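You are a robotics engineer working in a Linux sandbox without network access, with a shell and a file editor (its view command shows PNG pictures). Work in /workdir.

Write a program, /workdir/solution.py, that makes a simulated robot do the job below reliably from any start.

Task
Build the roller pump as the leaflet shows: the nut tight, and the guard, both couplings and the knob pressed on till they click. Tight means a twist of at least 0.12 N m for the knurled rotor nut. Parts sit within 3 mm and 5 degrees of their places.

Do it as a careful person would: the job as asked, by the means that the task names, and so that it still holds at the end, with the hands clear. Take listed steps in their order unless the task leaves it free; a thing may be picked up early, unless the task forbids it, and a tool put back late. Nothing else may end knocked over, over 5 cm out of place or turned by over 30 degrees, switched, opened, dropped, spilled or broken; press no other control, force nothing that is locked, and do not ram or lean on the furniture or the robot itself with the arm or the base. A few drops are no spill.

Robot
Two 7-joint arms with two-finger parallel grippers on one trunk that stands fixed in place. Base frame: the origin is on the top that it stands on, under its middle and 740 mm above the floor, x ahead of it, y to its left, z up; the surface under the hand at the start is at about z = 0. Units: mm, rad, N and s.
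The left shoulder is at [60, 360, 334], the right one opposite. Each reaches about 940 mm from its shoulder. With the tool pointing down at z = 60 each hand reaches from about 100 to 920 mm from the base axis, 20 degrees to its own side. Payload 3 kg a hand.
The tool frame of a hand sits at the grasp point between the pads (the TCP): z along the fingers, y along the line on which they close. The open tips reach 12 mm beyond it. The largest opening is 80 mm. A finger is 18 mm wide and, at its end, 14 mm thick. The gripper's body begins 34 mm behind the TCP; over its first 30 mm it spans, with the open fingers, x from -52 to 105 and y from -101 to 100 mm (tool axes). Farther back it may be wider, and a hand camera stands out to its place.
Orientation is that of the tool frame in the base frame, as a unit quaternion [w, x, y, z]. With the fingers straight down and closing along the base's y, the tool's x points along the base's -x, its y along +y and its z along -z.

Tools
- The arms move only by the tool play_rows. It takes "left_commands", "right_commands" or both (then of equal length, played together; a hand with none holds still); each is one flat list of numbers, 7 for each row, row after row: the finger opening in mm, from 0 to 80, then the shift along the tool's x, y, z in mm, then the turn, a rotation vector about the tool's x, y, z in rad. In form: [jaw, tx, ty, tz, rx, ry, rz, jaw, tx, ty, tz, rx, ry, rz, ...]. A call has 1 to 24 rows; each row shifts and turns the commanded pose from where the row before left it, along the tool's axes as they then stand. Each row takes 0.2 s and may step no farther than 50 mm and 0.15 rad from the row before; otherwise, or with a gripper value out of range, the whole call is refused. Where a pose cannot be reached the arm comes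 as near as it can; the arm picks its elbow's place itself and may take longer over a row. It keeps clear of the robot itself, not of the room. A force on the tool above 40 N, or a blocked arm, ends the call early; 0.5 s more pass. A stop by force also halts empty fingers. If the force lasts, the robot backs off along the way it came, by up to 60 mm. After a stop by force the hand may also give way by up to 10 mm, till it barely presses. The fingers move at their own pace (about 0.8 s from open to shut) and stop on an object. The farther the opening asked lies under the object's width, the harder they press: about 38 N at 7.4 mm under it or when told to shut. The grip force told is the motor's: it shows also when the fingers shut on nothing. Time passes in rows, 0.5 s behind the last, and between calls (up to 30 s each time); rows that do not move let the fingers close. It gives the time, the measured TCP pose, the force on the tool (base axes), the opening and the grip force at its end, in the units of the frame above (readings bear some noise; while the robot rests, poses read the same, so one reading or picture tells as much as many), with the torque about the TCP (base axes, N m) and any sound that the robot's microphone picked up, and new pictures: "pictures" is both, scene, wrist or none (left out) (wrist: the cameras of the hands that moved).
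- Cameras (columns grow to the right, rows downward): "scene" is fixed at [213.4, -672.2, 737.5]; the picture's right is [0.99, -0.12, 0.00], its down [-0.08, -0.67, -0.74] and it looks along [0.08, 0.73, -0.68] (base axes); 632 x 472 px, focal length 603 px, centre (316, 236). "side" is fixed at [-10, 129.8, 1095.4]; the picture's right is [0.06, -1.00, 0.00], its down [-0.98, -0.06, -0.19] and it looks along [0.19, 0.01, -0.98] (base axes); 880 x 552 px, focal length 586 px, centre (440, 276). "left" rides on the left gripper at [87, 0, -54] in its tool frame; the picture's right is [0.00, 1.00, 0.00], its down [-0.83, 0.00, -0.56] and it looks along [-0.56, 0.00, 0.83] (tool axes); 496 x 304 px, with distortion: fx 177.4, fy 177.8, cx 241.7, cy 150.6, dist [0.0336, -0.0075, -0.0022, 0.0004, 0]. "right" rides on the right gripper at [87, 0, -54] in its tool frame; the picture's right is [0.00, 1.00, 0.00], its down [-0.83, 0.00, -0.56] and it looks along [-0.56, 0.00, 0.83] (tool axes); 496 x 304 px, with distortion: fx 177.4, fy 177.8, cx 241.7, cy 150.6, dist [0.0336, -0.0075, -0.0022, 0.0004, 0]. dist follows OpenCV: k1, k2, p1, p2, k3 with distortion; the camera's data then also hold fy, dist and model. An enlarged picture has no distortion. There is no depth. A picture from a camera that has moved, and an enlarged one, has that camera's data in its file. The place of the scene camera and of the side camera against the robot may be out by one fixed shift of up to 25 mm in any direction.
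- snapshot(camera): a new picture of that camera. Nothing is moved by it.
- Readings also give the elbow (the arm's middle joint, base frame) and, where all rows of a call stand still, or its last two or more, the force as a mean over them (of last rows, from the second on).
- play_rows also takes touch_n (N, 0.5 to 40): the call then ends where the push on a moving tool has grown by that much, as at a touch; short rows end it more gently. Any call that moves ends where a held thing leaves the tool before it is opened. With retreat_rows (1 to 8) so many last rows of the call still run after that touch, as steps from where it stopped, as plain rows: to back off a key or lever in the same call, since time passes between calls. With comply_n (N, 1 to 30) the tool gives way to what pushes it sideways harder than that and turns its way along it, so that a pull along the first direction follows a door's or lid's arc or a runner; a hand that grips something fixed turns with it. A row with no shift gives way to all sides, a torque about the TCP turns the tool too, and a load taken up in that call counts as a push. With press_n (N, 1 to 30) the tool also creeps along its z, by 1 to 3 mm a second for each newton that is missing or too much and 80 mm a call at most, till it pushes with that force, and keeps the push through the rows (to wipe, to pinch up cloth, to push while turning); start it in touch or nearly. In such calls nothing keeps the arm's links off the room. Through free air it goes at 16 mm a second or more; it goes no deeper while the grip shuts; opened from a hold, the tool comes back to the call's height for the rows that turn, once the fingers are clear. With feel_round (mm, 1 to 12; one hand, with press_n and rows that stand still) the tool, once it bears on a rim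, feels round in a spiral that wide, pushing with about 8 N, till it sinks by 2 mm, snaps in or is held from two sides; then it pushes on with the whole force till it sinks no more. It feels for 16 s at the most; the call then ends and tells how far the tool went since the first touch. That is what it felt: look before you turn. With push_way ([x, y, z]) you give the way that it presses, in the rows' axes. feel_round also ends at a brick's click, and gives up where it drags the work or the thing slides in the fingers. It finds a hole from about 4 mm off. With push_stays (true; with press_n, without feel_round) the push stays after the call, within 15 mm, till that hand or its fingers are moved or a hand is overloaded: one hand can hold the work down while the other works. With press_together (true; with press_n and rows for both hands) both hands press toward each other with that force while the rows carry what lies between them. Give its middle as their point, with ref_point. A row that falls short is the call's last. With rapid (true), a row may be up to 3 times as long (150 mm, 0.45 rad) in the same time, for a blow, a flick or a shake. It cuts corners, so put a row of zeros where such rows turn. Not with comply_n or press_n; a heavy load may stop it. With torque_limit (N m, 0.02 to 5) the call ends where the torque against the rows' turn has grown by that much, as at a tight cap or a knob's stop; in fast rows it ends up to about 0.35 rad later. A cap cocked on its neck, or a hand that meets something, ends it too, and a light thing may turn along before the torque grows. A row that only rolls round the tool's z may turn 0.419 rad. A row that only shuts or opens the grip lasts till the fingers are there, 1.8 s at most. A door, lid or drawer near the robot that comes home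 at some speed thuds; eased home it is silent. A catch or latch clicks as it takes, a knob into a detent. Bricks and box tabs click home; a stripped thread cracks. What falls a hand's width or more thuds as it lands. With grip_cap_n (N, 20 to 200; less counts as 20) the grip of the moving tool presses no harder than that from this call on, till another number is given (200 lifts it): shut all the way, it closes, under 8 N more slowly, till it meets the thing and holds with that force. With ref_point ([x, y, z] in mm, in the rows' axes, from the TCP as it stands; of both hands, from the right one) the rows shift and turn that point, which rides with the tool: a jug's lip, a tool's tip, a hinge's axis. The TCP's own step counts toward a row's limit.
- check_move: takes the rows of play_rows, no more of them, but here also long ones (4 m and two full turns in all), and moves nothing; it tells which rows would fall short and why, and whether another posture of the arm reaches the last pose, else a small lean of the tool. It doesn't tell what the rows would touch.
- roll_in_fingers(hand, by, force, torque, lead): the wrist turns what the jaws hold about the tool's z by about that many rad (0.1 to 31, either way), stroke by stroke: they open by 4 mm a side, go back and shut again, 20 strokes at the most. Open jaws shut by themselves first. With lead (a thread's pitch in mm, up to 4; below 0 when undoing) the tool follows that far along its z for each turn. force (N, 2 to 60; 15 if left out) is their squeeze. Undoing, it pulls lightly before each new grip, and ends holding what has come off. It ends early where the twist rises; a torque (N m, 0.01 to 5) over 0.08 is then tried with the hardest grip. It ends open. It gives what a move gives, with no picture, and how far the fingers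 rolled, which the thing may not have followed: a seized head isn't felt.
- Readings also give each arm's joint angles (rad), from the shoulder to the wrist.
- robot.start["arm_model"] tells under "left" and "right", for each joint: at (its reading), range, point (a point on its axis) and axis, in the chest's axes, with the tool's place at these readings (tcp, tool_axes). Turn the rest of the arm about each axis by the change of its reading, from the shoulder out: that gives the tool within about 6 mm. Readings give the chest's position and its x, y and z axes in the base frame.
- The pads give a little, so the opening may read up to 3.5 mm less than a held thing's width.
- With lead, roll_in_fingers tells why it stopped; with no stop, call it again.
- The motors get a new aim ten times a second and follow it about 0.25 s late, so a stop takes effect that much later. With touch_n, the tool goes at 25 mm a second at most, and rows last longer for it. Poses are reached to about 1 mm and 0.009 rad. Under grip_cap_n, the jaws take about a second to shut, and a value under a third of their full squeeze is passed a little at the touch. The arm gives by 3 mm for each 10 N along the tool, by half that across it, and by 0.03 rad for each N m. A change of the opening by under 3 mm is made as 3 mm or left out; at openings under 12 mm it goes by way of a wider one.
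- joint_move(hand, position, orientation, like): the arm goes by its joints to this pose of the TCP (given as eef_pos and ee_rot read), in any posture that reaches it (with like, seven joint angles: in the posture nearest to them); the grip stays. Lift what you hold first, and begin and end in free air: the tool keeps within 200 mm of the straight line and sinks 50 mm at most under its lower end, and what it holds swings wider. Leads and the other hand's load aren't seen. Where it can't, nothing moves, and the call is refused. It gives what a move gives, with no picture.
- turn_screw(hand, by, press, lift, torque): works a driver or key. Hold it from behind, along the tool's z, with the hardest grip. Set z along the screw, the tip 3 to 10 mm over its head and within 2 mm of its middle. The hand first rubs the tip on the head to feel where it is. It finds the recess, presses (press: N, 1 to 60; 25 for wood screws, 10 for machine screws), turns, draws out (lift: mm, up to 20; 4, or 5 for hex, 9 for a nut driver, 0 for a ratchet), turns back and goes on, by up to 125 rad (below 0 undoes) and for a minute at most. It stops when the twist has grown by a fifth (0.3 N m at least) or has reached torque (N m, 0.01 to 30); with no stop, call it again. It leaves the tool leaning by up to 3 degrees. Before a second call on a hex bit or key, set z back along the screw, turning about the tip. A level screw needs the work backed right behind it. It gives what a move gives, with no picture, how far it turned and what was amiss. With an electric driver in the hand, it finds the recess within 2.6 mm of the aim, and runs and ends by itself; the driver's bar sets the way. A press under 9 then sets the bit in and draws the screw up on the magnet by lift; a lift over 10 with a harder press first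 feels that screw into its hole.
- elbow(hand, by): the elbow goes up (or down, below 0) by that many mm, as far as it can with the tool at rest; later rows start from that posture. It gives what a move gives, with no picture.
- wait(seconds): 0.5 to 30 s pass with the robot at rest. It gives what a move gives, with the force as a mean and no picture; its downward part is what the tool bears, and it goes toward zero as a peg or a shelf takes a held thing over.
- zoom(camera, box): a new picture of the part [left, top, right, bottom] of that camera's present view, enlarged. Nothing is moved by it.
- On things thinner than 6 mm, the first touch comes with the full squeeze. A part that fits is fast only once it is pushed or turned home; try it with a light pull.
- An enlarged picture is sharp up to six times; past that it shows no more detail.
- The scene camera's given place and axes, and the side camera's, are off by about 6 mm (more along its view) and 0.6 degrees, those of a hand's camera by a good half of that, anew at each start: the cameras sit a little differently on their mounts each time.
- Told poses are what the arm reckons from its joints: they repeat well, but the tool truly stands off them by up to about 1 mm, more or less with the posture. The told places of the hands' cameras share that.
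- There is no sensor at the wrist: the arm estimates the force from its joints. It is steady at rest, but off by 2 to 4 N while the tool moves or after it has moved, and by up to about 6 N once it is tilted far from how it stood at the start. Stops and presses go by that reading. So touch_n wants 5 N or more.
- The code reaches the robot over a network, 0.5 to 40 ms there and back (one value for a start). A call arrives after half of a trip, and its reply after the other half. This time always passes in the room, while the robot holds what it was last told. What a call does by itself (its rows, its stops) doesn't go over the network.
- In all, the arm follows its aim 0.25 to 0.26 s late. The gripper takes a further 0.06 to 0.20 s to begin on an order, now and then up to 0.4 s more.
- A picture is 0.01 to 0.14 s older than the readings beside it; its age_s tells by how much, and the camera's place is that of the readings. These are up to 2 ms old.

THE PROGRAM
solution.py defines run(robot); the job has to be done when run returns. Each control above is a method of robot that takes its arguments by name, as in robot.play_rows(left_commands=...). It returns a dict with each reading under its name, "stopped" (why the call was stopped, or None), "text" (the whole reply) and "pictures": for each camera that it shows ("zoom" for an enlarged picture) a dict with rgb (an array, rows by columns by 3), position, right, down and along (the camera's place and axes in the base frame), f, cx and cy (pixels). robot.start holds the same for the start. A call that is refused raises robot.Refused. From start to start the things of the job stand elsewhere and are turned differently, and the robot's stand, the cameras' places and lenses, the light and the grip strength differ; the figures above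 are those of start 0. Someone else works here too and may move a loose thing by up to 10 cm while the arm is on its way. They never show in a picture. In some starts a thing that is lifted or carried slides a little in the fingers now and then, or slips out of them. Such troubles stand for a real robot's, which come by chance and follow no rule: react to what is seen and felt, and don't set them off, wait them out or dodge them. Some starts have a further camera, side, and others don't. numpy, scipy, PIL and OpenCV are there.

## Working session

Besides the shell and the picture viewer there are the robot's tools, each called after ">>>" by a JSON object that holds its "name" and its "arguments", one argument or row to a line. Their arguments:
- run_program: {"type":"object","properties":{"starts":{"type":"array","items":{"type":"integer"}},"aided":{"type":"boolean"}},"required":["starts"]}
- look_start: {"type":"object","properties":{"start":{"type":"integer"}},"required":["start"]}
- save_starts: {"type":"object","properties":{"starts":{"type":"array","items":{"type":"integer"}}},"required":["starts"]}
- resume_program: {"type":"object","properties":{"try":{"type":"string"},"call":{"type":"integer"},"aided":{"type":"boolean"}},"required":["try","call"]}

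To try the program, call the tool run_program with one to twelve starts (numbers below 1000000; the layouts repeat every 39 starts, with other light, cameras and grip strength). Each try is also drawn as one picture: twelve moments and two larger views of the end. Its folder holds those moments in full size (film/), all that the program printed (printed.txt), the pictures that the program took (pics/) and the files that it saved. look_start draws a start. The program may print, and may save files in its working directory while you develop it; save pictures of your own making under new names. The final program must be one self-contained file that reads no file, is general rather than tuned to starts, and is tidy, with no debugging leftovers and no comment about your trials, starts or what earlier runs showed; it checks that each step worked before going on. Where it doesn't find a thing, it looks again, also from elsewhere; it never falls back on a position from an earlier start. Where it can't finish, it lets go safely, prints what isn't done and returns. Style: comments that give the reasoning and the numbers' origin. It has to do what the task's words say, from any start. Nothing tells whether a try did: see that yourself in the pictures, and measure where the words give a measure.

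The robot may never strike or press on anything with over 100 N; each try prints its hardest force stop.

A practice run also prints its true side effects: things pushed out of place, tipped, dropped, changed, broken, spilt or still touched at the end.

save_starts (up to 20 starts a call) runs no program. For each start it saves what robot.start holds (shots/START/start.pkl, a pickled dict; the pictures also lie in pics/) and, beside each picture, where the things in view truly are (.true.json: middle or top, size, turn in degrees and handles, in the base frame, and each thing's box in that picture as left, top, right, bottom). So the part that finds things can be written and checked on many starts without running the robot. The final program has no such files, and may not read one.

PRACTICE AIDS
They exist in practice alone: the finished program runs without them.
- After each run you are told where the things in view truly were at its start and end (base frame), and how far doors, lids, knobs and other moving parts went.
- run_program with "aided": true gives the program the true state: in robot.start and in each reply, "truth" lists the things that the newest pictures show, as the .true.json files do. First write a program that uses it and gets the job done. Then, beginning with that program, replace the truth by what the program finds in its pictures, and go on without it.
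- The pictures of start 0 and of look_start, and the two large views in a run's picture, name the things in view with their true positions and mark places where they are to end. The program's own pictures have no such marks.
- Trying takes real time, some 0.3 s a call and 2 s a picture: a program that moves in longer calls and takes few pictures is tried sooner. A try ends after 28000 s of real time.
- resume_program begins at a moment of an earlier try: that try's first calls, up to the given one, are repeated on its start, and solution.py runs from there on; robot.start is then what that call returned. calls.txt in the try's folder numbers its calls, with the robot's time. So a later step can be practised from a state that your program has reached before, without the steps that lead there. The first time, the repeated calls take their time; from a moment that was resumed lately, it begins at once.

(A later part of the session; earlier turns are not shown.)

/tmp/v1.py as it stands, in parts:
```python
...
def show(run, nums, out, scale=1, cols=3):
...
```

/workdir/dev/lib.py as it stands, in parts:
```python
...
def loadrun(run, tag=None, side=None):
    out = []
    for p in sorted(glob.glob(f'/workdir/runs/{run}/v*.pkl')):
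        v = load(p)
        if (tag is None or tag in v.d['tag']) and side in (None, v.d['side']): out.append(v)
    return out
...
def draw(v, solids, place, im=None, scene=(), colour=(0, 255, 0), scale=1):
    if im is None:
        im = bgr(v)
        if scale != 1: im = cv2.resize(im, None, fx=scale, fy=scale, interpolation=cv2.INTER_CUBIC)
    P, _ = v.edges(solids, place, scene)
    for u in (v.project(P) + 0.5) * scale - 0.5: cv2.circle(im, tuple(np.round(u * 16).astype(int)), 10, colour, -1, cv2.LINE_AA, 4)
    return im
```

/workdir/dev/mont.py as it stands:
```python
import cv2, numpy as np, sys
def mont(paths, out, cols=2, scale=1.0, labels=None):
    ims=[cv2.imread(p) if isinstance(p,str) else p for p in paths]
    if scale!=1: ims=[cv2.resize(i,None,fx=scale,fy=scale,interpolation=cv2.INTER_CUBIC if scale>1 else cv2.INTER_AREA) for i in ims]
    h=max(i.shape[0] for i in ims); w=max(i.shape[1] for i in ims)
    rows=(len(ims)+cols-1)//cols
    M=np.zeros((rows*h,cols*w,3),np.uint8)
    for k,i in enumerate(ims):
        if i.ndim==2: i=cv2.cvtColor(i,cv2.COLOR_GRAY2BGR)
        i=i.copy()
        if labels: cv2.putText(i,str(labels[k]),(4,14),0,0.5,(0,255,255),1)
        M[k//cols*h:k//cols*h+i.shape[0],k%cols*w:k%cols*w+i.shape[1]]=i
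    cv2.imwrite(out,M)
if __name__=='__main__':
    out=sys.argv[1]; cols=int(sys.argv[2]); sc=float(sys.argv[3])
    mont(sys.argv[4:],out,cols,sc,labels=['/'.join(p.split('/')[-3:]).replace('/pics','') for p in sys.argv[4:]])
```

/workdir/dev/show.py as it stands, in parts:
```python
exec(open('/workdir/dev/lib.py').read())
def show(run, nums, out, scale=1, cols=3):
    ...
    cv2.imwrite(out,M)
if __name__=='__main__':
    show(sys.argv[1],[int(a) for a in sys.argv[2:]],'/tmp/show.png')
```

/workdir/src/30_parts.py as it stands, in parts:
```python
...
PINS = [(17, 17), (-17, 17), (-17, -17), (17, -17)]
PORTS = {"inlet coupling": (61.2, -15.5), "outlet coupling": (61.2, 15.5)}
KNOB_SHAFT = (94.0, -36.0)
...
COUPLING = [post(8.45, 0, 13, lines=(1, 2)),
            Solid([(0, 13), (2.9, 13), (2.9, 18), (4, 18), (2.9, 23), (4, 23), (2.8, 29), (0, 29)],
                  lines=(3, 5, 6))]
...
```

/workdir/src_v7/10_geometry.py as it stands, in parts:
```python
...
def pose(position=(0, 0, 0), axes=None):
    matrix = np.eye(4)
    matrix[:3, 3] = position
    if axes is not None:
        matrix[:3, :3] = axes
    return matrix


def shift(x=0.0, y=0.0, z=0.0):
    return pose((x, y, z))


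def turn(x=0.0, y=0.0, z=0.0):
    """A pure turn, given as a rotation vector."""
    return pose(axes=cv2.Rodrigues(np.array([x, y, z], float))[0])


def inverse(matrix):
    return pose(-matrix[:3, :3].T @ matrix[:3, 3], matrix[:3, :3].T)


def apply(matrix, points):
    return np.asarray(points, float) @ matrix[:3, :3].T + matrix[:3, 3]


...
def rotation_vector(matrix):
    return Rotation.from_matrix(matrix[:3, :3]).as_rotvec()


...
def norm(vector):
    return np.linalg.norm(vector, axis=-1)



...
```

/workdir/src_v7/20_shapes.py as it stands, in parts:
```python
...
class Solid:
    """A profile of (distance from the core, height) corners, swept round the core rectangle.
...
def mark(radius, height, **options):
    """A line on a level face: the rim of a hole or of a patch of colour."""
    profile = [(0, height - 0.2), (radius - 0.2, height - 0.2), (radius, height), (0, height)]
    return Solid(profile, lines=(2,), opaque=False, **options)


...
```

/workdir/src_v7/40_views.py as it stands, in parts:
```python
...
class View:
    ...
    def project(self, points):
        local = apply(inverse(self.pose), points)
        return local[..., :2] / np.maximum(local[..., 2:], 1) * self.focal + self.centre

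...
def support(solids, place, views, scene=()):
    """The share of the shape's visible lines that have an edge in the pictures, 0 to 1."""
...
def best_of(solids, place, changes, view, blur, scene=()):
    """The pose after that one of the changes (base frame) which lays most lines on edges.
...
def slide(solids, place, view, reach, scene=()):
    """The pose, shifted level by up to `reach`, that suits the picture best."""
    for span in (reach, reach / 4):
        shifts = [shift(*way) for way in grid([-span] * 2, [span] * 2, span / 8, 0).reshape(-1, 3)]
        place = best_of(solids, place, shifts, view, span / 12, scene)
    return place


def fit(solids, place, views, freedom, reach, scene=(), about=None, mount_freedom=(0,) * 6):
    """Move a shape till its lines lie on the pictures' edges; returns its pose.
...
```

View /tmp/show.png

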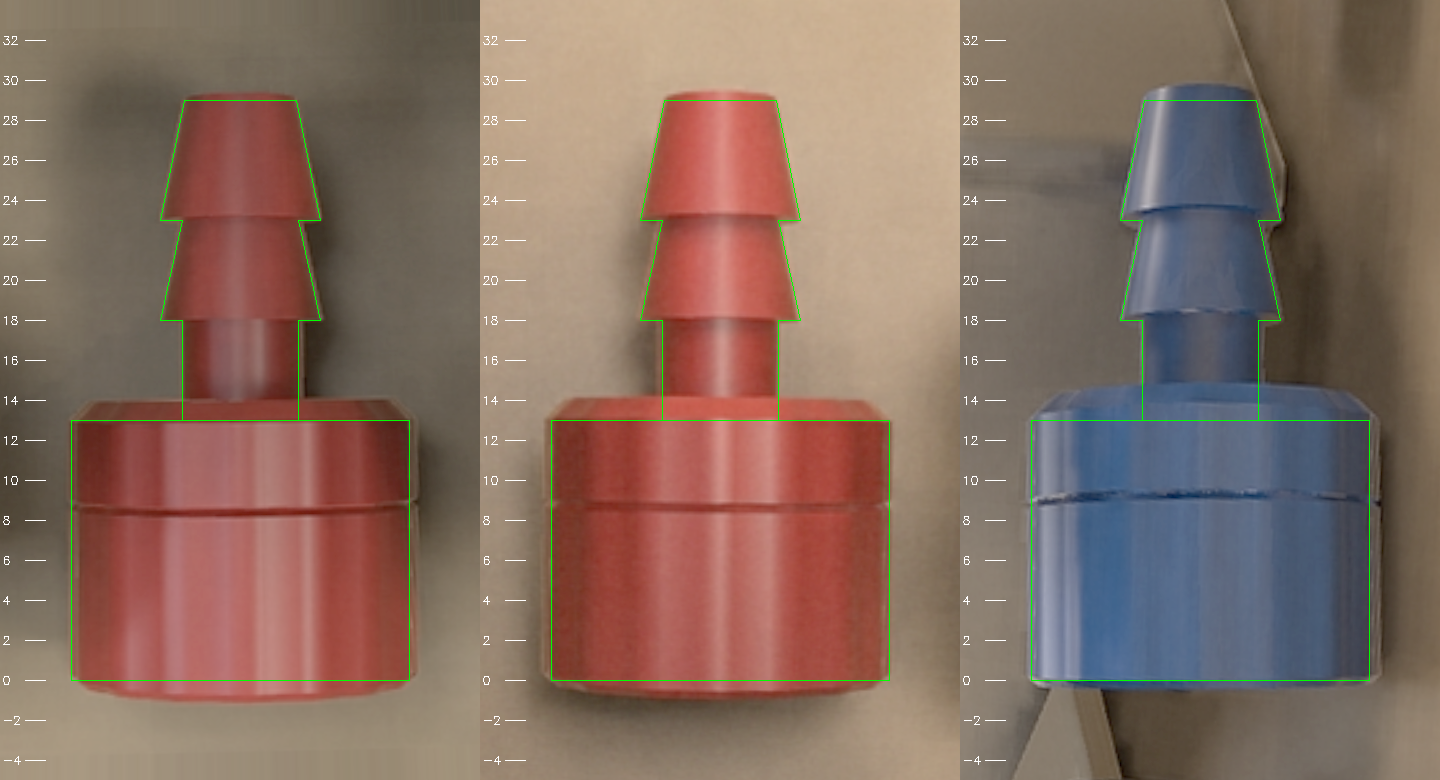

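```bash
cd /workdir && export OMP_NUM_THREADS=1 && cat > /tmp/t19.py <<'EOF'
exec(open('/workdir/dev/lib.py').read())
NEW=[Solid([(0,0),(8,0),(8.45,0.45),(8.45,9.2),(8.45,13.4),(7.4,14.4),(0,14.4)],lines=(3,4,5)),
     Solid([(0,14.4),(2.95,14.4),(2.95,18.4),(4,18.4),(2.95,23.4),(4,23.4),(2.8,29.4),(0,29.4)],lines=(3,5,6)), mark(1.7,29.4)]
def search(solids,v,hold):
    pads=v.tool@shift(z=3); P=v.tool@hold
    ray=apply(inverse(v.tool),apply(P,(0,0,14))-0)-v.camera.mount[:3,3]; ray[1]=0; ray/=norm(ray); across=v.tool[:3,:3]@np.cross((0,1,0),ray)
    mid=shift(*apply(P,(0,0,14)))@pose(axes=v.tool[:3,:3])
    res=[]
    for sw0 in (-0.24,-0.12,0,0.12,0.24):
        P0=mid@turn(y=sw0)@inverse(mid)@P
        jumps=[shift(*across*d)@mid@turn(y=sw)@inverse(mid) for d in np.arange(-5,5,0.25) for sw in np.arange(-0.06,0.061,0.02)]
        Q=best_of(solids,P0,jumps,v,0.3); Q=fit(solids,Q,[v],(1.5,0.5,1.5,0.01,0.04,0.01),0.8,about=mid)
        res.append((support(solids,Q,[v]),Q))
    s,Q=max(res,key=lambda r:r[0]); d=apply(Q,(0,0,14))-apply(P,(0,0,14)); r=v.tool[:3,:3]@ray
    return s,Q,d@across,d@r,d@v.tool[:3,1],np.degrees(rotation_vector(inverse(v.tool)@Q@inverse(P)@v.tool))[1],np.degrees(np.arccos(abs(r@P[:3,2])))
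if __name__=='__main__':
  ims=[]
  for run in sorted(glob.glob('runs/04[78]_*')):
    last=-5
    for v in loadrun(run[5:],'let coupling'):
        if not v.d['tag'].startswith('gate'): continue
        n=int(v.path[-7:-4]); first=n!=last+1; last=n
        if not first: continue
        hold=v.d['hold']@shift(z=-0.4); s,Q,a,r,y,sw,th=search(NEW,v,hold)
        print(run[9:],n,v.d['tag'][5:8],v.d['side'][0],'tilt %.2f th%3.0f'%(np.arcsin(v.tool[2,0]),th),'old %.2f new0 %.2f best %.2f'%(support(COUPLING,v.tool@v.d['hold'],[v]),support(NEW,v.tool@hold,[v]),s),'across %.1f ray %.1f y %.1f swing %.1f'%(a,r,y,sw),'w',v.d['width'])
        u=v.project(apply(Q,(0,0,14))); im=draw(v,NEW,Q); im=cv2.getRectSubPix(im,(180,240),tuple(map(float,u))); cv2.putText(im,f'{run[14:]} {n}',(3,14),0,0.5,(255,255,255)); ims.append(im)
  ims+=[ims[0]*0]*(-len(ims)%8); cv2.imwrite('/tmp/show.png',np.vstack([np.hstack(ims[k:k+8]) for k in range(0,len(ims),8)]))
EOF
python3 /tmp/t19.py
```

```text
start55 124 out r tilt -0.72 th 83 old 0.69 new0 0.51 best 0.60 across -0.1 ray 0.5 y -0.2 swing 0.1 w 15.9
start55 141 inl l tilt 1.12 th  9 old 0.68 new0 0.66 best 0.70 across 0.1 ray -0.3 y -0.0 swing -0.5 w 15.6
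start64 138 out r tilt 1.32 th 20 old 0.68 new0 0.65 best 0.81 across -0.1 ray -0.7 y 0.0 swing 0.2 w 16.0
start64 167 inl l tilt -0.00 th 56 old 0.51 new0 0.52 best 0.56 across -0.1 ray 0.6 y 0.0 swing -0.9 w 16.0
start49 136 out l tilt -0.87 th 73 old 0.66 new0 0.65 best 0.78 across -0.1 ray 0.4 y 0.3 swing 1.7 w 15.6
start49 153 inl r tilt -0.00 th 58 old 0.64 new0 0.68 best 0.72 across -0.1 ray 0.1 y -0.0 swing -1.0 w 16.0
start52 78 out l tilt 1.56 th 35 old 0.69 new0 0.63 best 0.65 across -0.2 ray -0.1 y -0.0 swing 0.0 w 16.0
start52 83 inl l tilt 1.12 th 12 old 0.64 new0 0.62 best 0.68 across -0.0 ray -0.5 y -0.1 swing -0.2 w 16.0
start56 102 out l tilt 1.12 th 10 old 0.32 new0 0.27 best 0.58 across -1.8 ray -0.6 y -0.3 swing 3.9 w 15.8
start60 102 out l tilt -0.72 th 82 old 0.74 new0 0.61 best 0.65 across -0.1 ray 0.6 y -0.1 swing -0.6 w 16.1
start60 131 inl l tilt 1.12 th 10 old 0.30 new0 0.38 best 0.80 across -0.4 ray -0.7 y 0.0 swing -0.1 w 15.8
start61 114 out l tilt -0.72 th 81 old 0.64 new0 0.54 best 0.60 across -0.1 ray 0.5 y 0.1 swing -0.6 w 15.7
start61 119 inl l tilt 1.32 th 20 old 0.10 new0 0.16 best 0.76 across 2.1 ray -0.5 y 0.0 swing 0.6 w 15.4
start63 102 out r tilt -0.72 th 79 old 0.67 new0 0.62 best 0.69 across -0.2 ray 0.7 y 0.1 swing -0.8 w 16.1
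start63 107 inl l tilt 1.12 th 12 old 0.65 new0 0.65 best 0.76 across -0.1 ray -0.4 y -0.1 swing 0.0 w 16.1
start65 90 out r tilt -1.26 th 52 old 0.62 new0 0.60 best 0.64 across -0.3 ray 0.5 y -0.1 swing -2.5 w 16.0
start65 95 inl r tilt 1.56 th 36 old 0.70 new0 0.70 best 0.78 across -0.2 ray -0.1 y -0.0 swing 0.7 w 16.0
start66 78 out l tilt 1.56 th 36 old 0.74 new0 0.74 best 0.74 across 0.1 ray -0.7 y -0.0 swing 1.1 w 16.1
start66 95 inl r tilt 1.57 th 34 old 0.66 new0 0.69 best 0.74 across -0.1 ray -0.0 y 0.0 swing 0.9 w 16.0
start67 78 out r tilt -1.27 th 51 old 0.57 new0 0.49 best 0.55 across -0.1 ray 0.4 y -0.1 swing 1.5 w 16.1
start67 95 inl l tilt 1.12 th 10 old 0.20 new0 0.21 best 0.75 across -0.8 ray -0.9 y -0.0 swing 0.1 w 15.9
start67 108 inl r tilt 1.57 th 35 old 0.29 new0 0.26 best 0.70 across -0.5 ray -0.7 y 0.0 swing 1.4 w 15.9
start68 90 out r tilt -0.72 th 81 old 0.46 new0 0.46 best 0.61 across 0.4 ray 0.5 y -0.2 swing 2.0 w 15.8
start68 119 inl l tilt -0.00 th 56 old 0.50 new0 0.48 best 0.56 across -0.1 ray 0.1 y -0.2 swing -0.4 w 16.1
```

View /tmp/show.png

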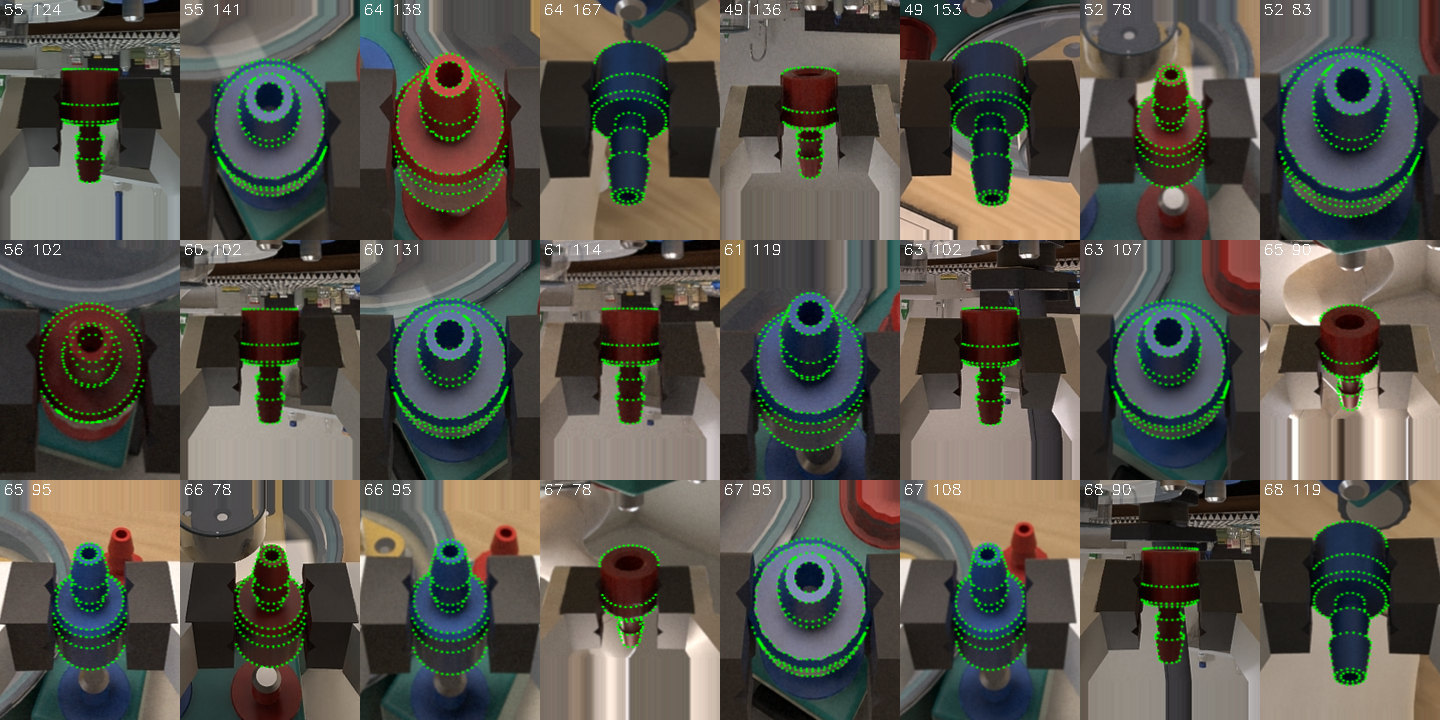

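```bash
cd /workdir && for s in 49 52 60 63 65 66 67 68; do echo "== $s"; grep -B1 -A3 "heard: snap" runs/048_start$s/log.txt | grep -v "^--" | awk '/push/{printf "%s/%s F%s  ", $4,$5,$NF} /snap/{printf "SNAP "} /check/{print " chk", $(NF-2), $(NF-1)}' ; done; grep -h "stop.*40 N\|passed its limit\|leant\|hardest" runs/048_start{52,63,66}/log.txt | cut -c1-200
```

```text
== 49
104.10/102.20 F7.05]  SNAP 102.70/101.20 F9.86]   chk ] 0.92
63.40/61.94 F7.45]  SNAP 62.70/60.94 F6.26]   chk -0.36] 0.83
105.80/102.60 F13.82]  SNAP 103.20/101.60 F8.38]   chk 0.73] 0.64
106.20/102.90 F14.27]  SNAP 103.40/101.90 F9.96]   chk ] 0.73
== 52
103.90/99.40 F20.04]  SNAP 102.50/98.40 F]   chk 1.26] 0.78
64.10/59.37 F17.04]  SNAP 63.30/58.37 F17.88]   chk -0.05] 0.82
102.60/98.80 F16.92]  SNAP 99.30/97.80 F9.62]   chk 0.16] 0.67
104.50/100.30 F17.07]  SNAP 101.50/99.30 F10.63]   chk 0.16] 0.60
== 60
103.80/97.30 F19.01]  SNAP 102.90/96.30 F21.05]   chk 1.03] 0.94
63.20/58.45 F16.37]  SNAP 62.50/57.45 F17.86]   chk -0.16] 0.85
104.80/101.40 F15.32]  SNAP 101.90/100.40 F9.07]   chk ] 0.70
105.40/101.80 F14.44]  SNAP 102.30/100.80 F9.85]   chk 0.45] 0.64
== 63
103.90/100.20 F16.61]  SNAP 102.90/99.20 F]   chk 0.62] 0.94
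63.60/58.89 F13.39]  SNAP 63.20/57.89 F14.76]   chk -0.22] 0.86
105.80/102.70 F14.89]  SNAP 102.90/101.70 F9.23]   chk 0.92] 0.75
104.50/99.60 F15.96]  SNAP 101.00/98.60 F8.42]   chk 0.24] 0.66
== 65
104.00/96.34 F18.33]  SNAP 103.10/95.34 F18.66]   chk 0.79] 0.92
64.20/58.01 F17.13]  SNAP 63.40/57.01 F18.19]   chk 0.08] 0.82
104.00/100.70 F13.93]  SNAP 100.90/99.70 F7.78]   chk 0.58] 0.77
102.40/99.50 F16.95]  SNAP 100.10/98.50 F9.72]   chk ] 0.73
== 66
103.00/98.40 F21.92]  SNAP 101.90/97.40 F26.47]   chk 0.27] 0.91
63.30/57.14 F]  SNAP 62.40/56.14 F16.47]   chk 0.04] 0.84
102.70/97.50 F15.76]  SNAP 99.00/96.50 F9.65]   chk -0.64] 0.75
103.70/100.40 F16.02]  SNAP 101.10/99.40 F]   chk ] 0.76
== 67
104.10/97.50 F21.69]  SNAP 103.10/96.50 F22.59]   chk 0.37] 0.90
62.40/59.00 F28.26]  SNAP 61.50/58.00 F27.45]   chk -0.65] 0.75
104.10/100.90 F15.97]  SNAP 100.90/99.90 F]   chk 1.36] 0.78
99.90/98.40 F9.84]  SNAP 98.80/97.40 F8.01]   chk ] 0.72
== 68
103.80/95.56 F]  SNAP 102.50/94.56 F23.01]   chk 1.09] 0.92
63.70/57.38 F16.61]  SNAP 62.90/56.38 F17.78]   chk -0.13] 0.85
106.00/102.80 F13.68]  SNAP 103.20/101.80 F6.38]   chk 1.21] 0.76
105.30/99.26 F15.36]  SNAP 101.80/98.26 F9.76]   chk ] 0.60
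[759s v58]     #258 play_rows [275.1, 70.4, 102.9] the left tool went since the first touch: [-1.8, -1.1, -9.1] | stop 5 (left hand): the force on the tool passed its limit at 42 N (the readings are f
[783s v58]     #263 roll_in_fingers [274.1, 71.3, 102.9] stopped: the force on the tool passed its limit at 40 N (the readings are from after the stop) | fingers rolled: 0.541 | strokes: 1
[924s v81]     #363 roll_in_fingers [226.0, -26.6, 98.6] stopped: the force on the tool passed its limit at 40 N (the readings are from after the stop) | fingers rolled: 0.716 | strokes: 1
[931s v81]     #364 roll_in_fingers [225.4, -27.6, 100.1] stopped: the force on the tool passed its limit at 40 N (the readings are from after the stop) | fingers rolled: 0.192 | strokes: 1
[937s v81]     #365 roll_in_fingers [225.2, -27.9, 100.6] stopped: the force on the tool passed its limit at 40 N (the readings are from after the stop) | fingers rolled: 0.192 | strokes: 1
[942s v81]     #366 roll_in_fingers [224.3, -28.1, 103.2] stopped: the force on the tool passed its limit at 40 N (the readings are from after the stop) | fingers rolled: 0.0 | strokes: 0
[947s v81]     #367 roll_in_fingers [224.4, -28.1, 103.1] stopped: the force on the tool passed its limit at 40 N (the readings are from after the stop) | fingers rolled: 0.0 | strokes: 0
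[952s v81]     #368 roll_in_fingers [224.5, -28.0, 102.8] stopped: the force on the tool passed its limit at 40 N (the readings are from after the stop) | fingers rolled: 0.0 | strokes: 0
[856s v58]     #286 roll_in_fingers [274.4, 21.6, 102.9] stopped: the force on the tool passed its limit at 42 N (the readings are from after the stop) | fingers rolled: 0.716 | strokes: 1
```

```bash
cd /workdir && export OMP_NUM_THREADS=1 && cat > /tmp/t20.py <<'EOF'
exec(open('/tmp/t19.py').read().split("if __name__")[0])
def model(r=8.42,lines=(4,5),nl=(3,5,6),bore=True):
    return [Solid([(0,0),(r-.45,0),(r,0.45),(r,9.2),(r,13.4),(r-1,14.4),(0,14.4)],lines=lines),
     Solid([(0,14.4),(2.95,14.4),(2.95,18.4),(4,18.4),(2.95,23.4),(4,23.4),(2.8,29.4),(0,29.4)],lines=nl)]+[mark(1.7,29.4)]*bore
V={'all':model(lines=(3,4,5)),'45':model(),'4':model(lines=(4,)),'5':model(lines=(5,)),'none':model(lines=()),'4,n6':model(lines=(4,),nl=(6,)),'4,1':model(lines=(1,4))}
S={k:{'gate':[],'pick':[],'chec':[]} for k in ['old',*V]}
for run in sorted(glob.glob('runs/04[78]_*')):
    last=-5
    for v in loadrun(run[5:],'let coupling'):
        t=v.d['tag'][:4]; n=int(v.path[-7:-4])
        if t=='gate':
            first=n!=last+1; last=n
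            if first: continue
            P=search(NEW,v,v.d['hold']@shift(z=-.4))[1]
        else:
            if '61' in run and n>120 or t=='pick' and n%2: continue
            P=v.d['place']@shift(z=-.4); P=slide(NEW,P,v,3)
        for k in S:
            m=V.get(k,COUPLING); Q=P@shift(z=.4*(k=='old')); Q=fit(m,Q,[v],(1,1,1,.03,.03,.03),1.0,about=shift(*apply(Q,(0,0,14)))); S[k][t].append(support(m,Q,[v]))
for k in S: print(k.ljust(6),*['%s %.2f min %.2f %.2f'%(t,np.mean(x),*sorted(x)[:2]) for t,x in S[k].items()],sep=' | ')
EOF
python3 /tmp/t20.py
```

```text
old    | gate 0.72 min 0.54 0.61 | pick 0.71 min 0.52 0.59 | chec 0.59 min 0.26 0.32
all    | gate 0.70 min 0.53 0.57 | pick 0.68 min 0.47 0.49 | chec 0.58 min 0.27 0.30
45     | gate 0.75 min 0.58 0.59 | pick 0.69 min 0.50 0.51 | chec 0.60 min 0.26 0.29
4      | gate 0.74 min 0.58 0.59 | pick 0.72 min 0.58 0.60 | chec 0.61 min 0.28 0.31
5      | gate 0.76 min 0.58 0.66 | pick 0.71 min 0.47 0.49 | chec 0.58 min 0.22 0.32
none   | gate 0.75 min 0.58 0.65 | pick 0.73 min 0.57 0.59 | chec 0.60 min 0.20 0.34
4,n6   | gate 0.76 min 0.58 0.59 | pick 0.73 min 0.58 0.60 | chec 0.61 min 0.28 0.31
4,1    | gate 0.74 min 0.58 0.59 | pick 0.71 min 0.58 0.60 | chec 0.60 min 0.28 0.31
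```

```bash
cd /workdir && for s in 63 52 66; do echo "== $s"; sed -n '/\] nut$/,/\] cassette$/p' runs/048_start$s/log.txt | grep -v "swing\|  go \|hop off\|hover\|host" | sed 's/(the readings are from after the stop)//; s/the force on the tool passed its limit/LIMIT/' | cut -c1-190; done
```

```text
== 63
[730s v65] nut
[730s v65]   plan none 0
[731s v65]   plan none 0
[734s v65]   plan right 4.35 6.67 [195.11 330.22   7.  ] [350.   170.     0.35] 24 0.45 0.45
[747s v66]   flipped 0.38
[758s v67]   down [ 0.53 -0.16  0.37] [0.66, 0.66] [0.33 0.52 0.64]
[760s v67]   gripped 22.80 [ 0.95  1.    0.43  1.5   0.13  0.73 -1.77]
[782s v67] nut
[835s v77] loose kno421,-295:1.00 nut351,170:1.00 gua341,-201:0.93 cas395,-52:0.89 out262,-353L:0.60 kno233,484L:0.57 nut388,541U:0.56 inl363,-379L:0.54 nut227,586L:0.45 nut8,-64L:0.42 kno22
[836s v77]   plan right 3.51 3.68 [350.93 169.57   7.  ] [225.22 -27.78  82.45] 24 1.50 0.00
[848s v78]   flipped 0.35
[854s v79]   down [-0.14 -0.07  0.1 ] [0.54, 0.4] [0.34 0.03 0.  ]
[856s v79]   gripped 22.80 [ 0.37  0.88  0.7   1.91 -0.89  0.69  0.05]
[867s v80]   measure 30.20 held [ 0.41  0.02 -0.36] 1.24 0.77
[871s v81]   measure 19.00 held [0.04 0.   0.03] 0.04 0.70
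[876s v81]     #355 play_rows [226.7, -27.0, 112.3] stop 3 (right hand): touch
[876s v81]   passed 12.10 [ 0.21 -0.1  12.32] [ 0.  -2.3  0.7]
[899s v81]     #356 play_rows [225.3, -25.8, 98.6] the right tool went since the first touch: [-1.5, 1.0, -13.3]
[915s v81]   pressed [-1.43  0.9  -1.38] [0.8 2.1 4.1]
[924s v81]     #363 roll_in_fingers [226.0, -26.6, 98.6] stopped: LIMIT at 40 N  | fingers rolled: 0.716 | strokes: 1
[924s v81]   rolled [-0.35  0.44 -1.38] 22.80 [0.28, -0.05, 0.01]
[931s v81]     #364 roll_in_fingers [225.4, -27.6, 100.1] stopped: LIMIT at 40 N  | fingers rolled: 0.192 | strokes: 1
[931s v81]   rolled [-1.1  -0.3   0.12] 22.80 [-0.01, -0.06, -0.14]
[937s v81]     #365 roll_in_fingers [225.2, -27.9, 100.6] stopped: LIMIT at 40 N  | fingers rolled: 0.192 | strokes: 1
[937s v81]   rolled [-1.47 -0.55  0.62] 22.80 [0.36, 0.02, 0.15]
[942s v81]     #366 roll_in_fingers [224.3, -28.1, 103.2] stopped: LIMIT at 40 N  | fingers rolled: 0.0 | strokes: 0
[942s v81]   rolled [-2.42 -0.48  3.23] 22.80 [0.27, -0.02, 0.04]
[947s v81]     #367 roll_in_fingers [224.4, -28.1, 103.1] stopped: LIMIT at 40 N  | fingers rolled: 0.0 | strokes: 0
[947s v81]   rolled [-2.33 -0.57  3.12] 22.80 [0.32, 0.05, 0.03]
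[952s v81]     #368 roll_in_fingers [224.5, -28.0, 102.8] stopped: LIMIT at 40 N  | fingers rolled: 0.0 | strokes: 0
[952s v81]   rolled [-2.19 -0.68  2.82] 23.10 [0.14, -0.01, 0.11]
[958s v82]   check [ 0.   -0.07  4.36] 0.52 False
[967s v82]     #377 play_rows [225.1, -26.6, 104.2] stop 2 (right hand): touch
[971s v82]   pressed [-1.24  0.6   3.79] [-4.9 -5.6  4.1]
[1057s v82]     #380 roll_in_fingers [225.5, -27.9, 101.4] fingers rolled: 18.151 | strokes: 7
[1057s v82]   rolled [-1.06 -1.06  0.99] 35.70 [0.16, 0.19, 0.01]
[1137s v82]     #381 roll_in_fingers [224.8, -27.2, 99.9] fingers rolled: 15.533 | strokes: 6
[1137s v82]   rolled [-1.71 -0.35 -0.51] 35.70 [0.39, -0.09, 0.02]
[1171s v82]     #382 roll_in_fingers [225.4, -27.3, 98.8] fingers rolled: 2.356 | strokes: 3 | stopped: the twist at the wrist rose to the torque asked for
[1171s v82]   rolled [-1.28 -0.4  -1.61] 36.00 [0.26, 0.03, -0.03]
[1179s v83]   check [-0.06  0.01 -1.47] 0.49 True
[1179s v83] cassette
== 52
[709s v54] nut
[712s v54]   plan left 3.51 5.20 [374.89 198.86   7.  ] [275.18  71.81  82.35] 24 1.50 0.00
[721s v55]   flipped 0.40
[731s v56]   down [-0.13 -0.3  -0.48] [0.6, 0.53] [-0.26  0.6  -0.2 ]
[732s v56]   gripped 22.40 [-0.05  0.37  0.3   2.72 -1.02  0.13 -0.08]
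[740s v57]   measure 29.20 held [-0.07 -0.05 -0.04] 0.02 0.54
[745s v58]   measure 19.00 held [-0.02 -0.05 -0.01] 0.02 0.56
[751s v58]     #257 play_rows [277.0, 71.7, 112.6] stop 5 (left hand): touch
[751s v58]   passed 12.10 [ 0.1   0.69 11.51] [-1.7 -0.2  3.2]
[759s v58]     #258 play_rows [275.1, 70.4, 102.9] the left tool went since the first touch: [-1.8, -1.1, -9.1] | stop 5 (left hand): LIMIT at 42 N 
[767s v58]     #260 play_rows [275.1, 70.4, 102.7] stop 2 (left hand): touch
[773s v58]   pressed [-1.01 -1.38  1.61] [-6.5  9.6 15.6]
[783s v58]     #263 roll_in_fingers [274.1, 71.3, 102.9] stopped: LIMIT at 40 N  | fingers rolled: 0.541 | strokes: 1
[783s v58]   rolled [-2.62 -0.93  1.81] 22.80 [0.02, -0.02, 0.07]
[866s v58]     #264 roll_in_fingers [275.2, 71.9, 108.7] fingers rolled: 17.279 | strokes: 7
[866s v58]   rolled [-1.9   0.59  7.62] 36.70 [0.08, 0.09, 0.0]
[966s v58]     #265 roll_in_fingers [275.1, 71.8, 106.9] fingers rolled: 15.708 | strokes: 6
[966s v58]   rolled [-1.89  0.35  5.82] 35.40 [0.13, 0.17, -0.07]
[1012s v58]     #266 roll_in_fingers [275.0, 71.9, 106.9] fingers rolled: 4.102 | strokes: 4 | stopped: the twist at the wrist rose to the torque asked for
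[1012s v58]   rolled [-1.72 -0.09  5.81] 35.70 [-0.03, -0.17, -0.09]
[1019s v59]   check [-0.26 -0.31 -1.65] 0.54 True
[1019s v59] cassette
== 66
[764s v54] nut
[765s v54]   plan left 4.51 4.51 [443.6 322.6   7. ] [275.35  22.42  82.38] 24 1.50 0.00
[793s v55]   flipped 0.41
[800s v56]   down [ 0.07 -0.12 -0.38] [0.85, 0.47] [-0.07 -0.73  0.4 ]
[801s v56]   gripped 23.10 [-0.46  0.41  0.36  2.64 -0.91  0.18 -0.27]
[812s v57]   measure 29.50 held [ 0.02 -0.05  0.01] -0.03 0.65
[817s v58]   measure 18.50 held [ 0.01 -0.02 -0.01] -0.02 0.62
[821s v58]     #280 play_rows [275.9, 21.4, 111.4] stop 5 (left hand): touch
[821s v58]   passed 12.10 [ 0.2  -0.85 10.85] [-2.1  1.3  2.6]
[841s v58]     #281 play_rows [275.5, 21.6, 104.6] the left tool went since the first touch: [-0.7, 0.4, -6.5]
[845s v58]     #283 play_rows [275.3, 21.6, 104.4] stop 3 (left hand): touch
[849s v58]   pressed [-0.57 -1.21  3.85] [-2.3  5.3  8.5]
[856s v58]     #286 roll_in_fingers [274.4, 21.6, 102.9] stopped: LIMIT at 42 N  | fingers rolled: 0.716 | strokes: 1
[856s v58]   rolled [-1.25 -1.73  2.35] 23.40 [0.13, 0.0, 0.04]
[950s v58]     #287 roll_in_fingers [275.6, 21.8, 100.3] fingers rolled: 17.104 | strokes: 6
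[950s v58]   rolled [-0.56 -0.3  -0.24] 36.40 [-0.08, -0.08, 0.11]
[1045s v58]     #288 roll_in_fingers [275.5, 22.0, 97.9] fingers rolled: 15.708 | strokes: 6
[1045s v58]   rolled [-0.7  -0.21 -2.64] 37.40 [0.02, 0.04, -0.03]
[1108s v58]     #289 roll_in_fingers [275.6, 22.1, 97.4] fingers rolled: 4.102 | strokes: 5 | stopped: the twist at the wrist rose to the torque asked for
[1108s v58]   rolled [-0.62 -0.42 -3.15] 36.70 [0.15, 0.06, 0.01]
[1114s v59]   check [-0.11 -0.05 -1.51] 0.56 True
[1114s v59] cassette
```

```bash
cd /workdir && awk '$1>=354 && $1<=382' runs/048_start63/trace.txt | sed 's/ q \[.*\]//' | cut -c1-130; awk '$1>=257 && $1<=266' runs/048_start52/trace.txt | sed 's/ q \[.*\]//' | cut -c1-130; for r in runs/048_start{49,56,60,61,65,67,68} runs/047_*; do echo "== $r"; sed -n '/\] nut$/,/\] cassette$/p' $r/log.txt | grep "passed\|went since\|pressed\|rolled \[\|check" | cut -d']' -f2- | tr -s ' ' | tr '\n' ';' | sed 's/the \(right\|left\) tool went since the first touch//; s/\[[^]]*\];/;/g' | cut -c1-330; echo; done
```

```text
354 play r 3 [0.24 0.38 4.32] [226.9, -26.9, 114.1] F [-0.4, -1.1, 0.0] w 22.8 0.0 
355 play r 5 [0.08 0.42 7.02] [226.7, -27.0, 112.3] F [0.0, -2.3, 0.7] w 22.8 0.0 stop 3 (right hand): touch
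356 play r 5 [0. 0. 0.] [225.3, -25.8, 98.6] F [-1.98, -0.91, 8.25] w 22.8 0.0
357 play r 1 [-0.07 -0.01 -2.47] [225.0, -26.5, 98.7] F [-2.3, 3.2, 0.7] w 22.8 0.0 
358 play r 1 [ 0.72 -1.34 -1.29] [225.1, -26.3, 99.5] F [-4.4, 5.1, -0.4] w 22.8 0.0 
359 play r 4 [0.02 0.   1.  ] [225.1, -26.4, 98.7] F [-3.22, 5.11, -0.53] w 22.8 0.0 
360 play r 4 [0.02 0.   1.  ] [225.2, -26.4, 98.6] F [-3.95, 2.81, 5.25] w 22.8 0.0 
361 play r 4 [0.02 0.   1.  ] [225.3, -26.2, 98.6] F [-5.12, -0.11, 12.86] w 22.8 0.0 
362 play r 1 [-0.44  1.41 -1.21] [224.8, -26.5, 98.6] F [0.8, 2.1, 4.1] w 22.8 0.0 
363 roll r 1 [0 0 0] [226.0, -26.6, 98.6] F [-0.9, -2.9, 5.7] w 22.8 0 stopped: the force on the tool passed its limit at 40 N (th
364 roll r 1 [0 0 0] [225.4, -27.6, 100.1] F [-0.6, 0.1, 0.3] w 22.8 0 stopped: the force on the tool passed its limit at 40 N (th
365 roll r 1 [0 0 0] [225.2, -27.9, 100.6] F [0.0, 2.1, -1.7] w 22.8 0 stopped: the force on the tool passed its limit at 40 N (th
366 roll r 1 [0 0 0] [224.3, -28.1, 103.2] F [-0.24, 1.85, -2.08] w 22.8 0 stopped: the force on the tool passed its limit at 40 N
367 roll r 1 [0 0 0] [224.4, -28.1, 103.1] F [-0.34, -0.57, 1.23] w 22.8 0 stopped: the force on the tool passed its limit at 40 N
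368 roll r 1 [0 0 0] [224.5, -28.0, 102.8] F [-2.17, -1.1, 4.07] w 23.1 0 stopped: the force on the tool passed its limit at 40 N 
369 play r 1 [0. 0. 0.] [224.4, -28.0, 102.8] F [-0.27, 1.04, 0.99] w 27.6 28.0 
370 play r 3 [ -0.37   0.08 -35.  ] [223.7, -28.1, 137.2] F [-1.1, -1.3, 0.1] w 27.6 28.0 
371 play r 4 [  0.   0. -30.] [224.0, -28.0, 167.6] F [-1.14, 0.18, -0.58] w 53.9 54.0 
374 play r 12 [-1.98 -0.99 28.04] [226.6, -27.3, 140.6] F [-0.5, -0.9, 1.1] w 29.7 30.0 
375 play r 9 [-0.61  0.07 35.82] [226.1, -26.4, 104.5] F [-0.8, -1.1, 0.5] w 29.7 30.0 
376 play r 1 [0. 0. 0.] [225.2, -26.6, 104.2] F [-3.16, -1.44, 1.63] w 22.8 0.0 
377 play r 2 [ 0.43 -1.12  3.79] [225.1, -26.6, 104.2] F [-2.2, -1.4, 2.4] w 22.8 0.0 stop 2 (right hand): touch
378 play r 4 [ 0.   -0.01  1.  ] [225.2, -26.5, 104.2] F [-6.14, -7.61, 9.16] w 22.8 0.0 
379 play r 1 [-0.07 -0.12 -0.5 ] [225.2, -26.5, 104.2] F [-4.9, -5.6, 4.1] w 22.8 0.0 
380 roll r 1 [0 0 0] [225.5, -27.9, 101.4] F [-0.05, -0.63, 0.63] w 35.7 0 fingers rolled: 18.151 | strokes: 7
381 roll r 1 [0 0 0] [224.8, -27.2, 99.9] F [-1.05, -1.69, -0.43] w 35.7 0 fingers rolled: 15.533 | strokes: 6
382 roll r 1 [0 0 0] [225.4, -27.3, 98.8] F [-1.03, -0.65, 1.18] w 36.0 0 fingers rolled: 2.356 | strokes: 3 | stopped: the twist 
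257 play l 5 [-0.71  0.68  7.11] [277.0, 71.7, 112.6] F [-1.7, -0.2, 3.2] w 22.4 0.0 stop 5 (left hand): touch
258 play l 5 [0. 0. 0.] [275.1, 70.4, 102.9] F [-2.11, 0.25, 8.6] w 22.4 0.0 | stop 5 (left hand): the for
259 play l 1 [0. 0. 0.] [275.0, 70.4, 102.8] F [-2.79, 1.53, 4.61] w 22.4 0.0 
260 play l 2 [1.25 1.39 1.72] [275.1, 70.4, 102.7] F [-2.4, 3.0, 3.2] w 22.4 0.0 stop 2 (left hand): touch
261 play l 4 [-0.01 -0.    1.  ] [275.1, 70.4, 102.7] F [-5.98, 8.9, 14.45] w 22.4 0.0 
262 play l 1 [ 0.01  0.   -0.5 ] [275.1, 70.4, 102.7] F [-6.5, 9.6, 15.6] w 22.4 0.0 
263 roll l 1 [0 0 0] [274.1, 71.3, 102.9] F [-1.3, 3.4, 4.4] w 22.8 0 stopped: the force on the tool passed its limit at 40 N (the
264 roll l 1 [0 0 0] [275.2, 71.9, 108.7] F [1.6, 0.19, 3.61] w 36.7 0 fingers rolled: 17.279 | strokes: 7
265 roll l 1 [0 0 0] [275.1, 71.8, 106.9] F [0.3, 0.41, 2.4] w 35.4 0 fingers rolled: 15.708 | strokes: 6
266 roll l 1 [0 0 0] [275.0, 71.9, 106.9] F [-2.04, 1.24, 0.56] w 35.7 0 fingers rolled: 4.102 | strokes: 4 | stopped: the twist a
== runs/048_start49
 passed 12.10 [-0.17 0.55 7.7 ] ; pressed [-0.62 0.32 6.6 ] ; rolled [-0.79 0.82 3.5 ] 35.70 ; rolled [-0.5 0.69 1.8 ] 35.70 ; rolled [-0.07 0.35 1. ] 35.70 ; check [-0.02 0.07 -0.42] 0.75 True;

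== runs/048_start56
 passed 12.10 [-0.26 -0.57 7.29] ; pressed [-0.23 -0.61 7.29] ; rolled [-1.43 -0.13 3.69] 36.20 ; rolled [-0.67 -0.07 -0.31] 36.90 ; rolled [-1.68 0.28 -1.3 ] 35.90 ; check [-0.09 0.23 1.25] 0.69 True;

== runs/048_start60
 passed 12.10 [ 0.22 -0.29 6.73] ; pressed [ 0.22 -0.29 6.73] ; rolled [ 0.73 -0.74 5.43] 36.00 ; rolled [ 0.2 -0.7 3.23] 35.50 ; rolled [-0.12 -0.7 3.03] 35.50 ; check [ 0.14 -0.66 0.73] 0.58 True;

== runs/048_start61
 passed 12.10 [-0.18 -0.81 6.69] ; pressed [-0.14 -0.81 6.69] ; rolled [ 0.11 -0.7 3.19] 36.20 ; rolled [-0.16 -0.56 2.59] 36.80 ; rolled [ 0.26 -0.65 1.99] 35.80 ; check [ 0.07 -0.45 0.67] 0.71 True;

== runs/048_start65
 passed 12.10 [ 0.08 -0.27 11.55] ; #324 play_rows [275.3, -28.4, 106.4] : [-1.0, -0.4, -4.7] | stop 5 (right hand): it sank and bears again, or is held from two sides; pressed [-1.17 -0.23 6.45] ; rolled [-0.82 -0.87 3.06] 35.70 ; rolled [-0.77 -0.9 -0.34] 35.70 ; rolled [-2. -0.06 -1.65] 35.70 ; check [-0.38 -0.4 1.03] 0.74 Tr

== runs/048_start67
 passed 12.10 [-0.33 0.68 6.72] ; pressed [-0.34 0.75 6.62] ; rolled [-0.22 0.65 4.71] 36.80 ; rolled [-0.69 -0.35 2.11] 35.90 ; check [-0.28 0.15 -0.22] 0.62 True;

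== runs/048_start68
 passed 12.10 [ 0.22 0.14 11.73] ; #311 play_rows [275.2, -127.8, 106.4] : [0.0, 0.8, -5.0] | stop 5 (left hand): it sank and bears again, or is held from two sides; pressed [-0. 0.84 6.53] ; rolled [ 0.36 -0.3 5.19] 35.80 ; rolled [0.19 0.18 5.5 ] 36.50 ; rolled [0.69 0.51 5.66] 35.80 ; check [0.15 0.58 0.2 ] 0.67 True;

== runs/047_start55
 passed 12.10 [-0.69 0.03 6.68] ; pressed [-0.69 -0.03 6.58] ; rolled [-0.53 -0.46 4.08] 35.70 ; rolled [-0.93 -0.27 0.68] 35.70 ; rolled [-1.32 0.59 -0.32] 35.70 ; check [-0.18 -0.14 1.03] 0.74 True;

== runs/047_start64
 passed 12.10 [-0.32 -0.24 6.57] ; pressed [-0.34 -0.29 6.27] ; rolled [-0.44 0.73 3.96] 35.80 ; rolled [-0.4 0.66 2.17] 35.80 ; rolled [-0.43 -0.74 0.87] 35.80 ; check [-0.31 -0. 0.21] 0.65 True;
```

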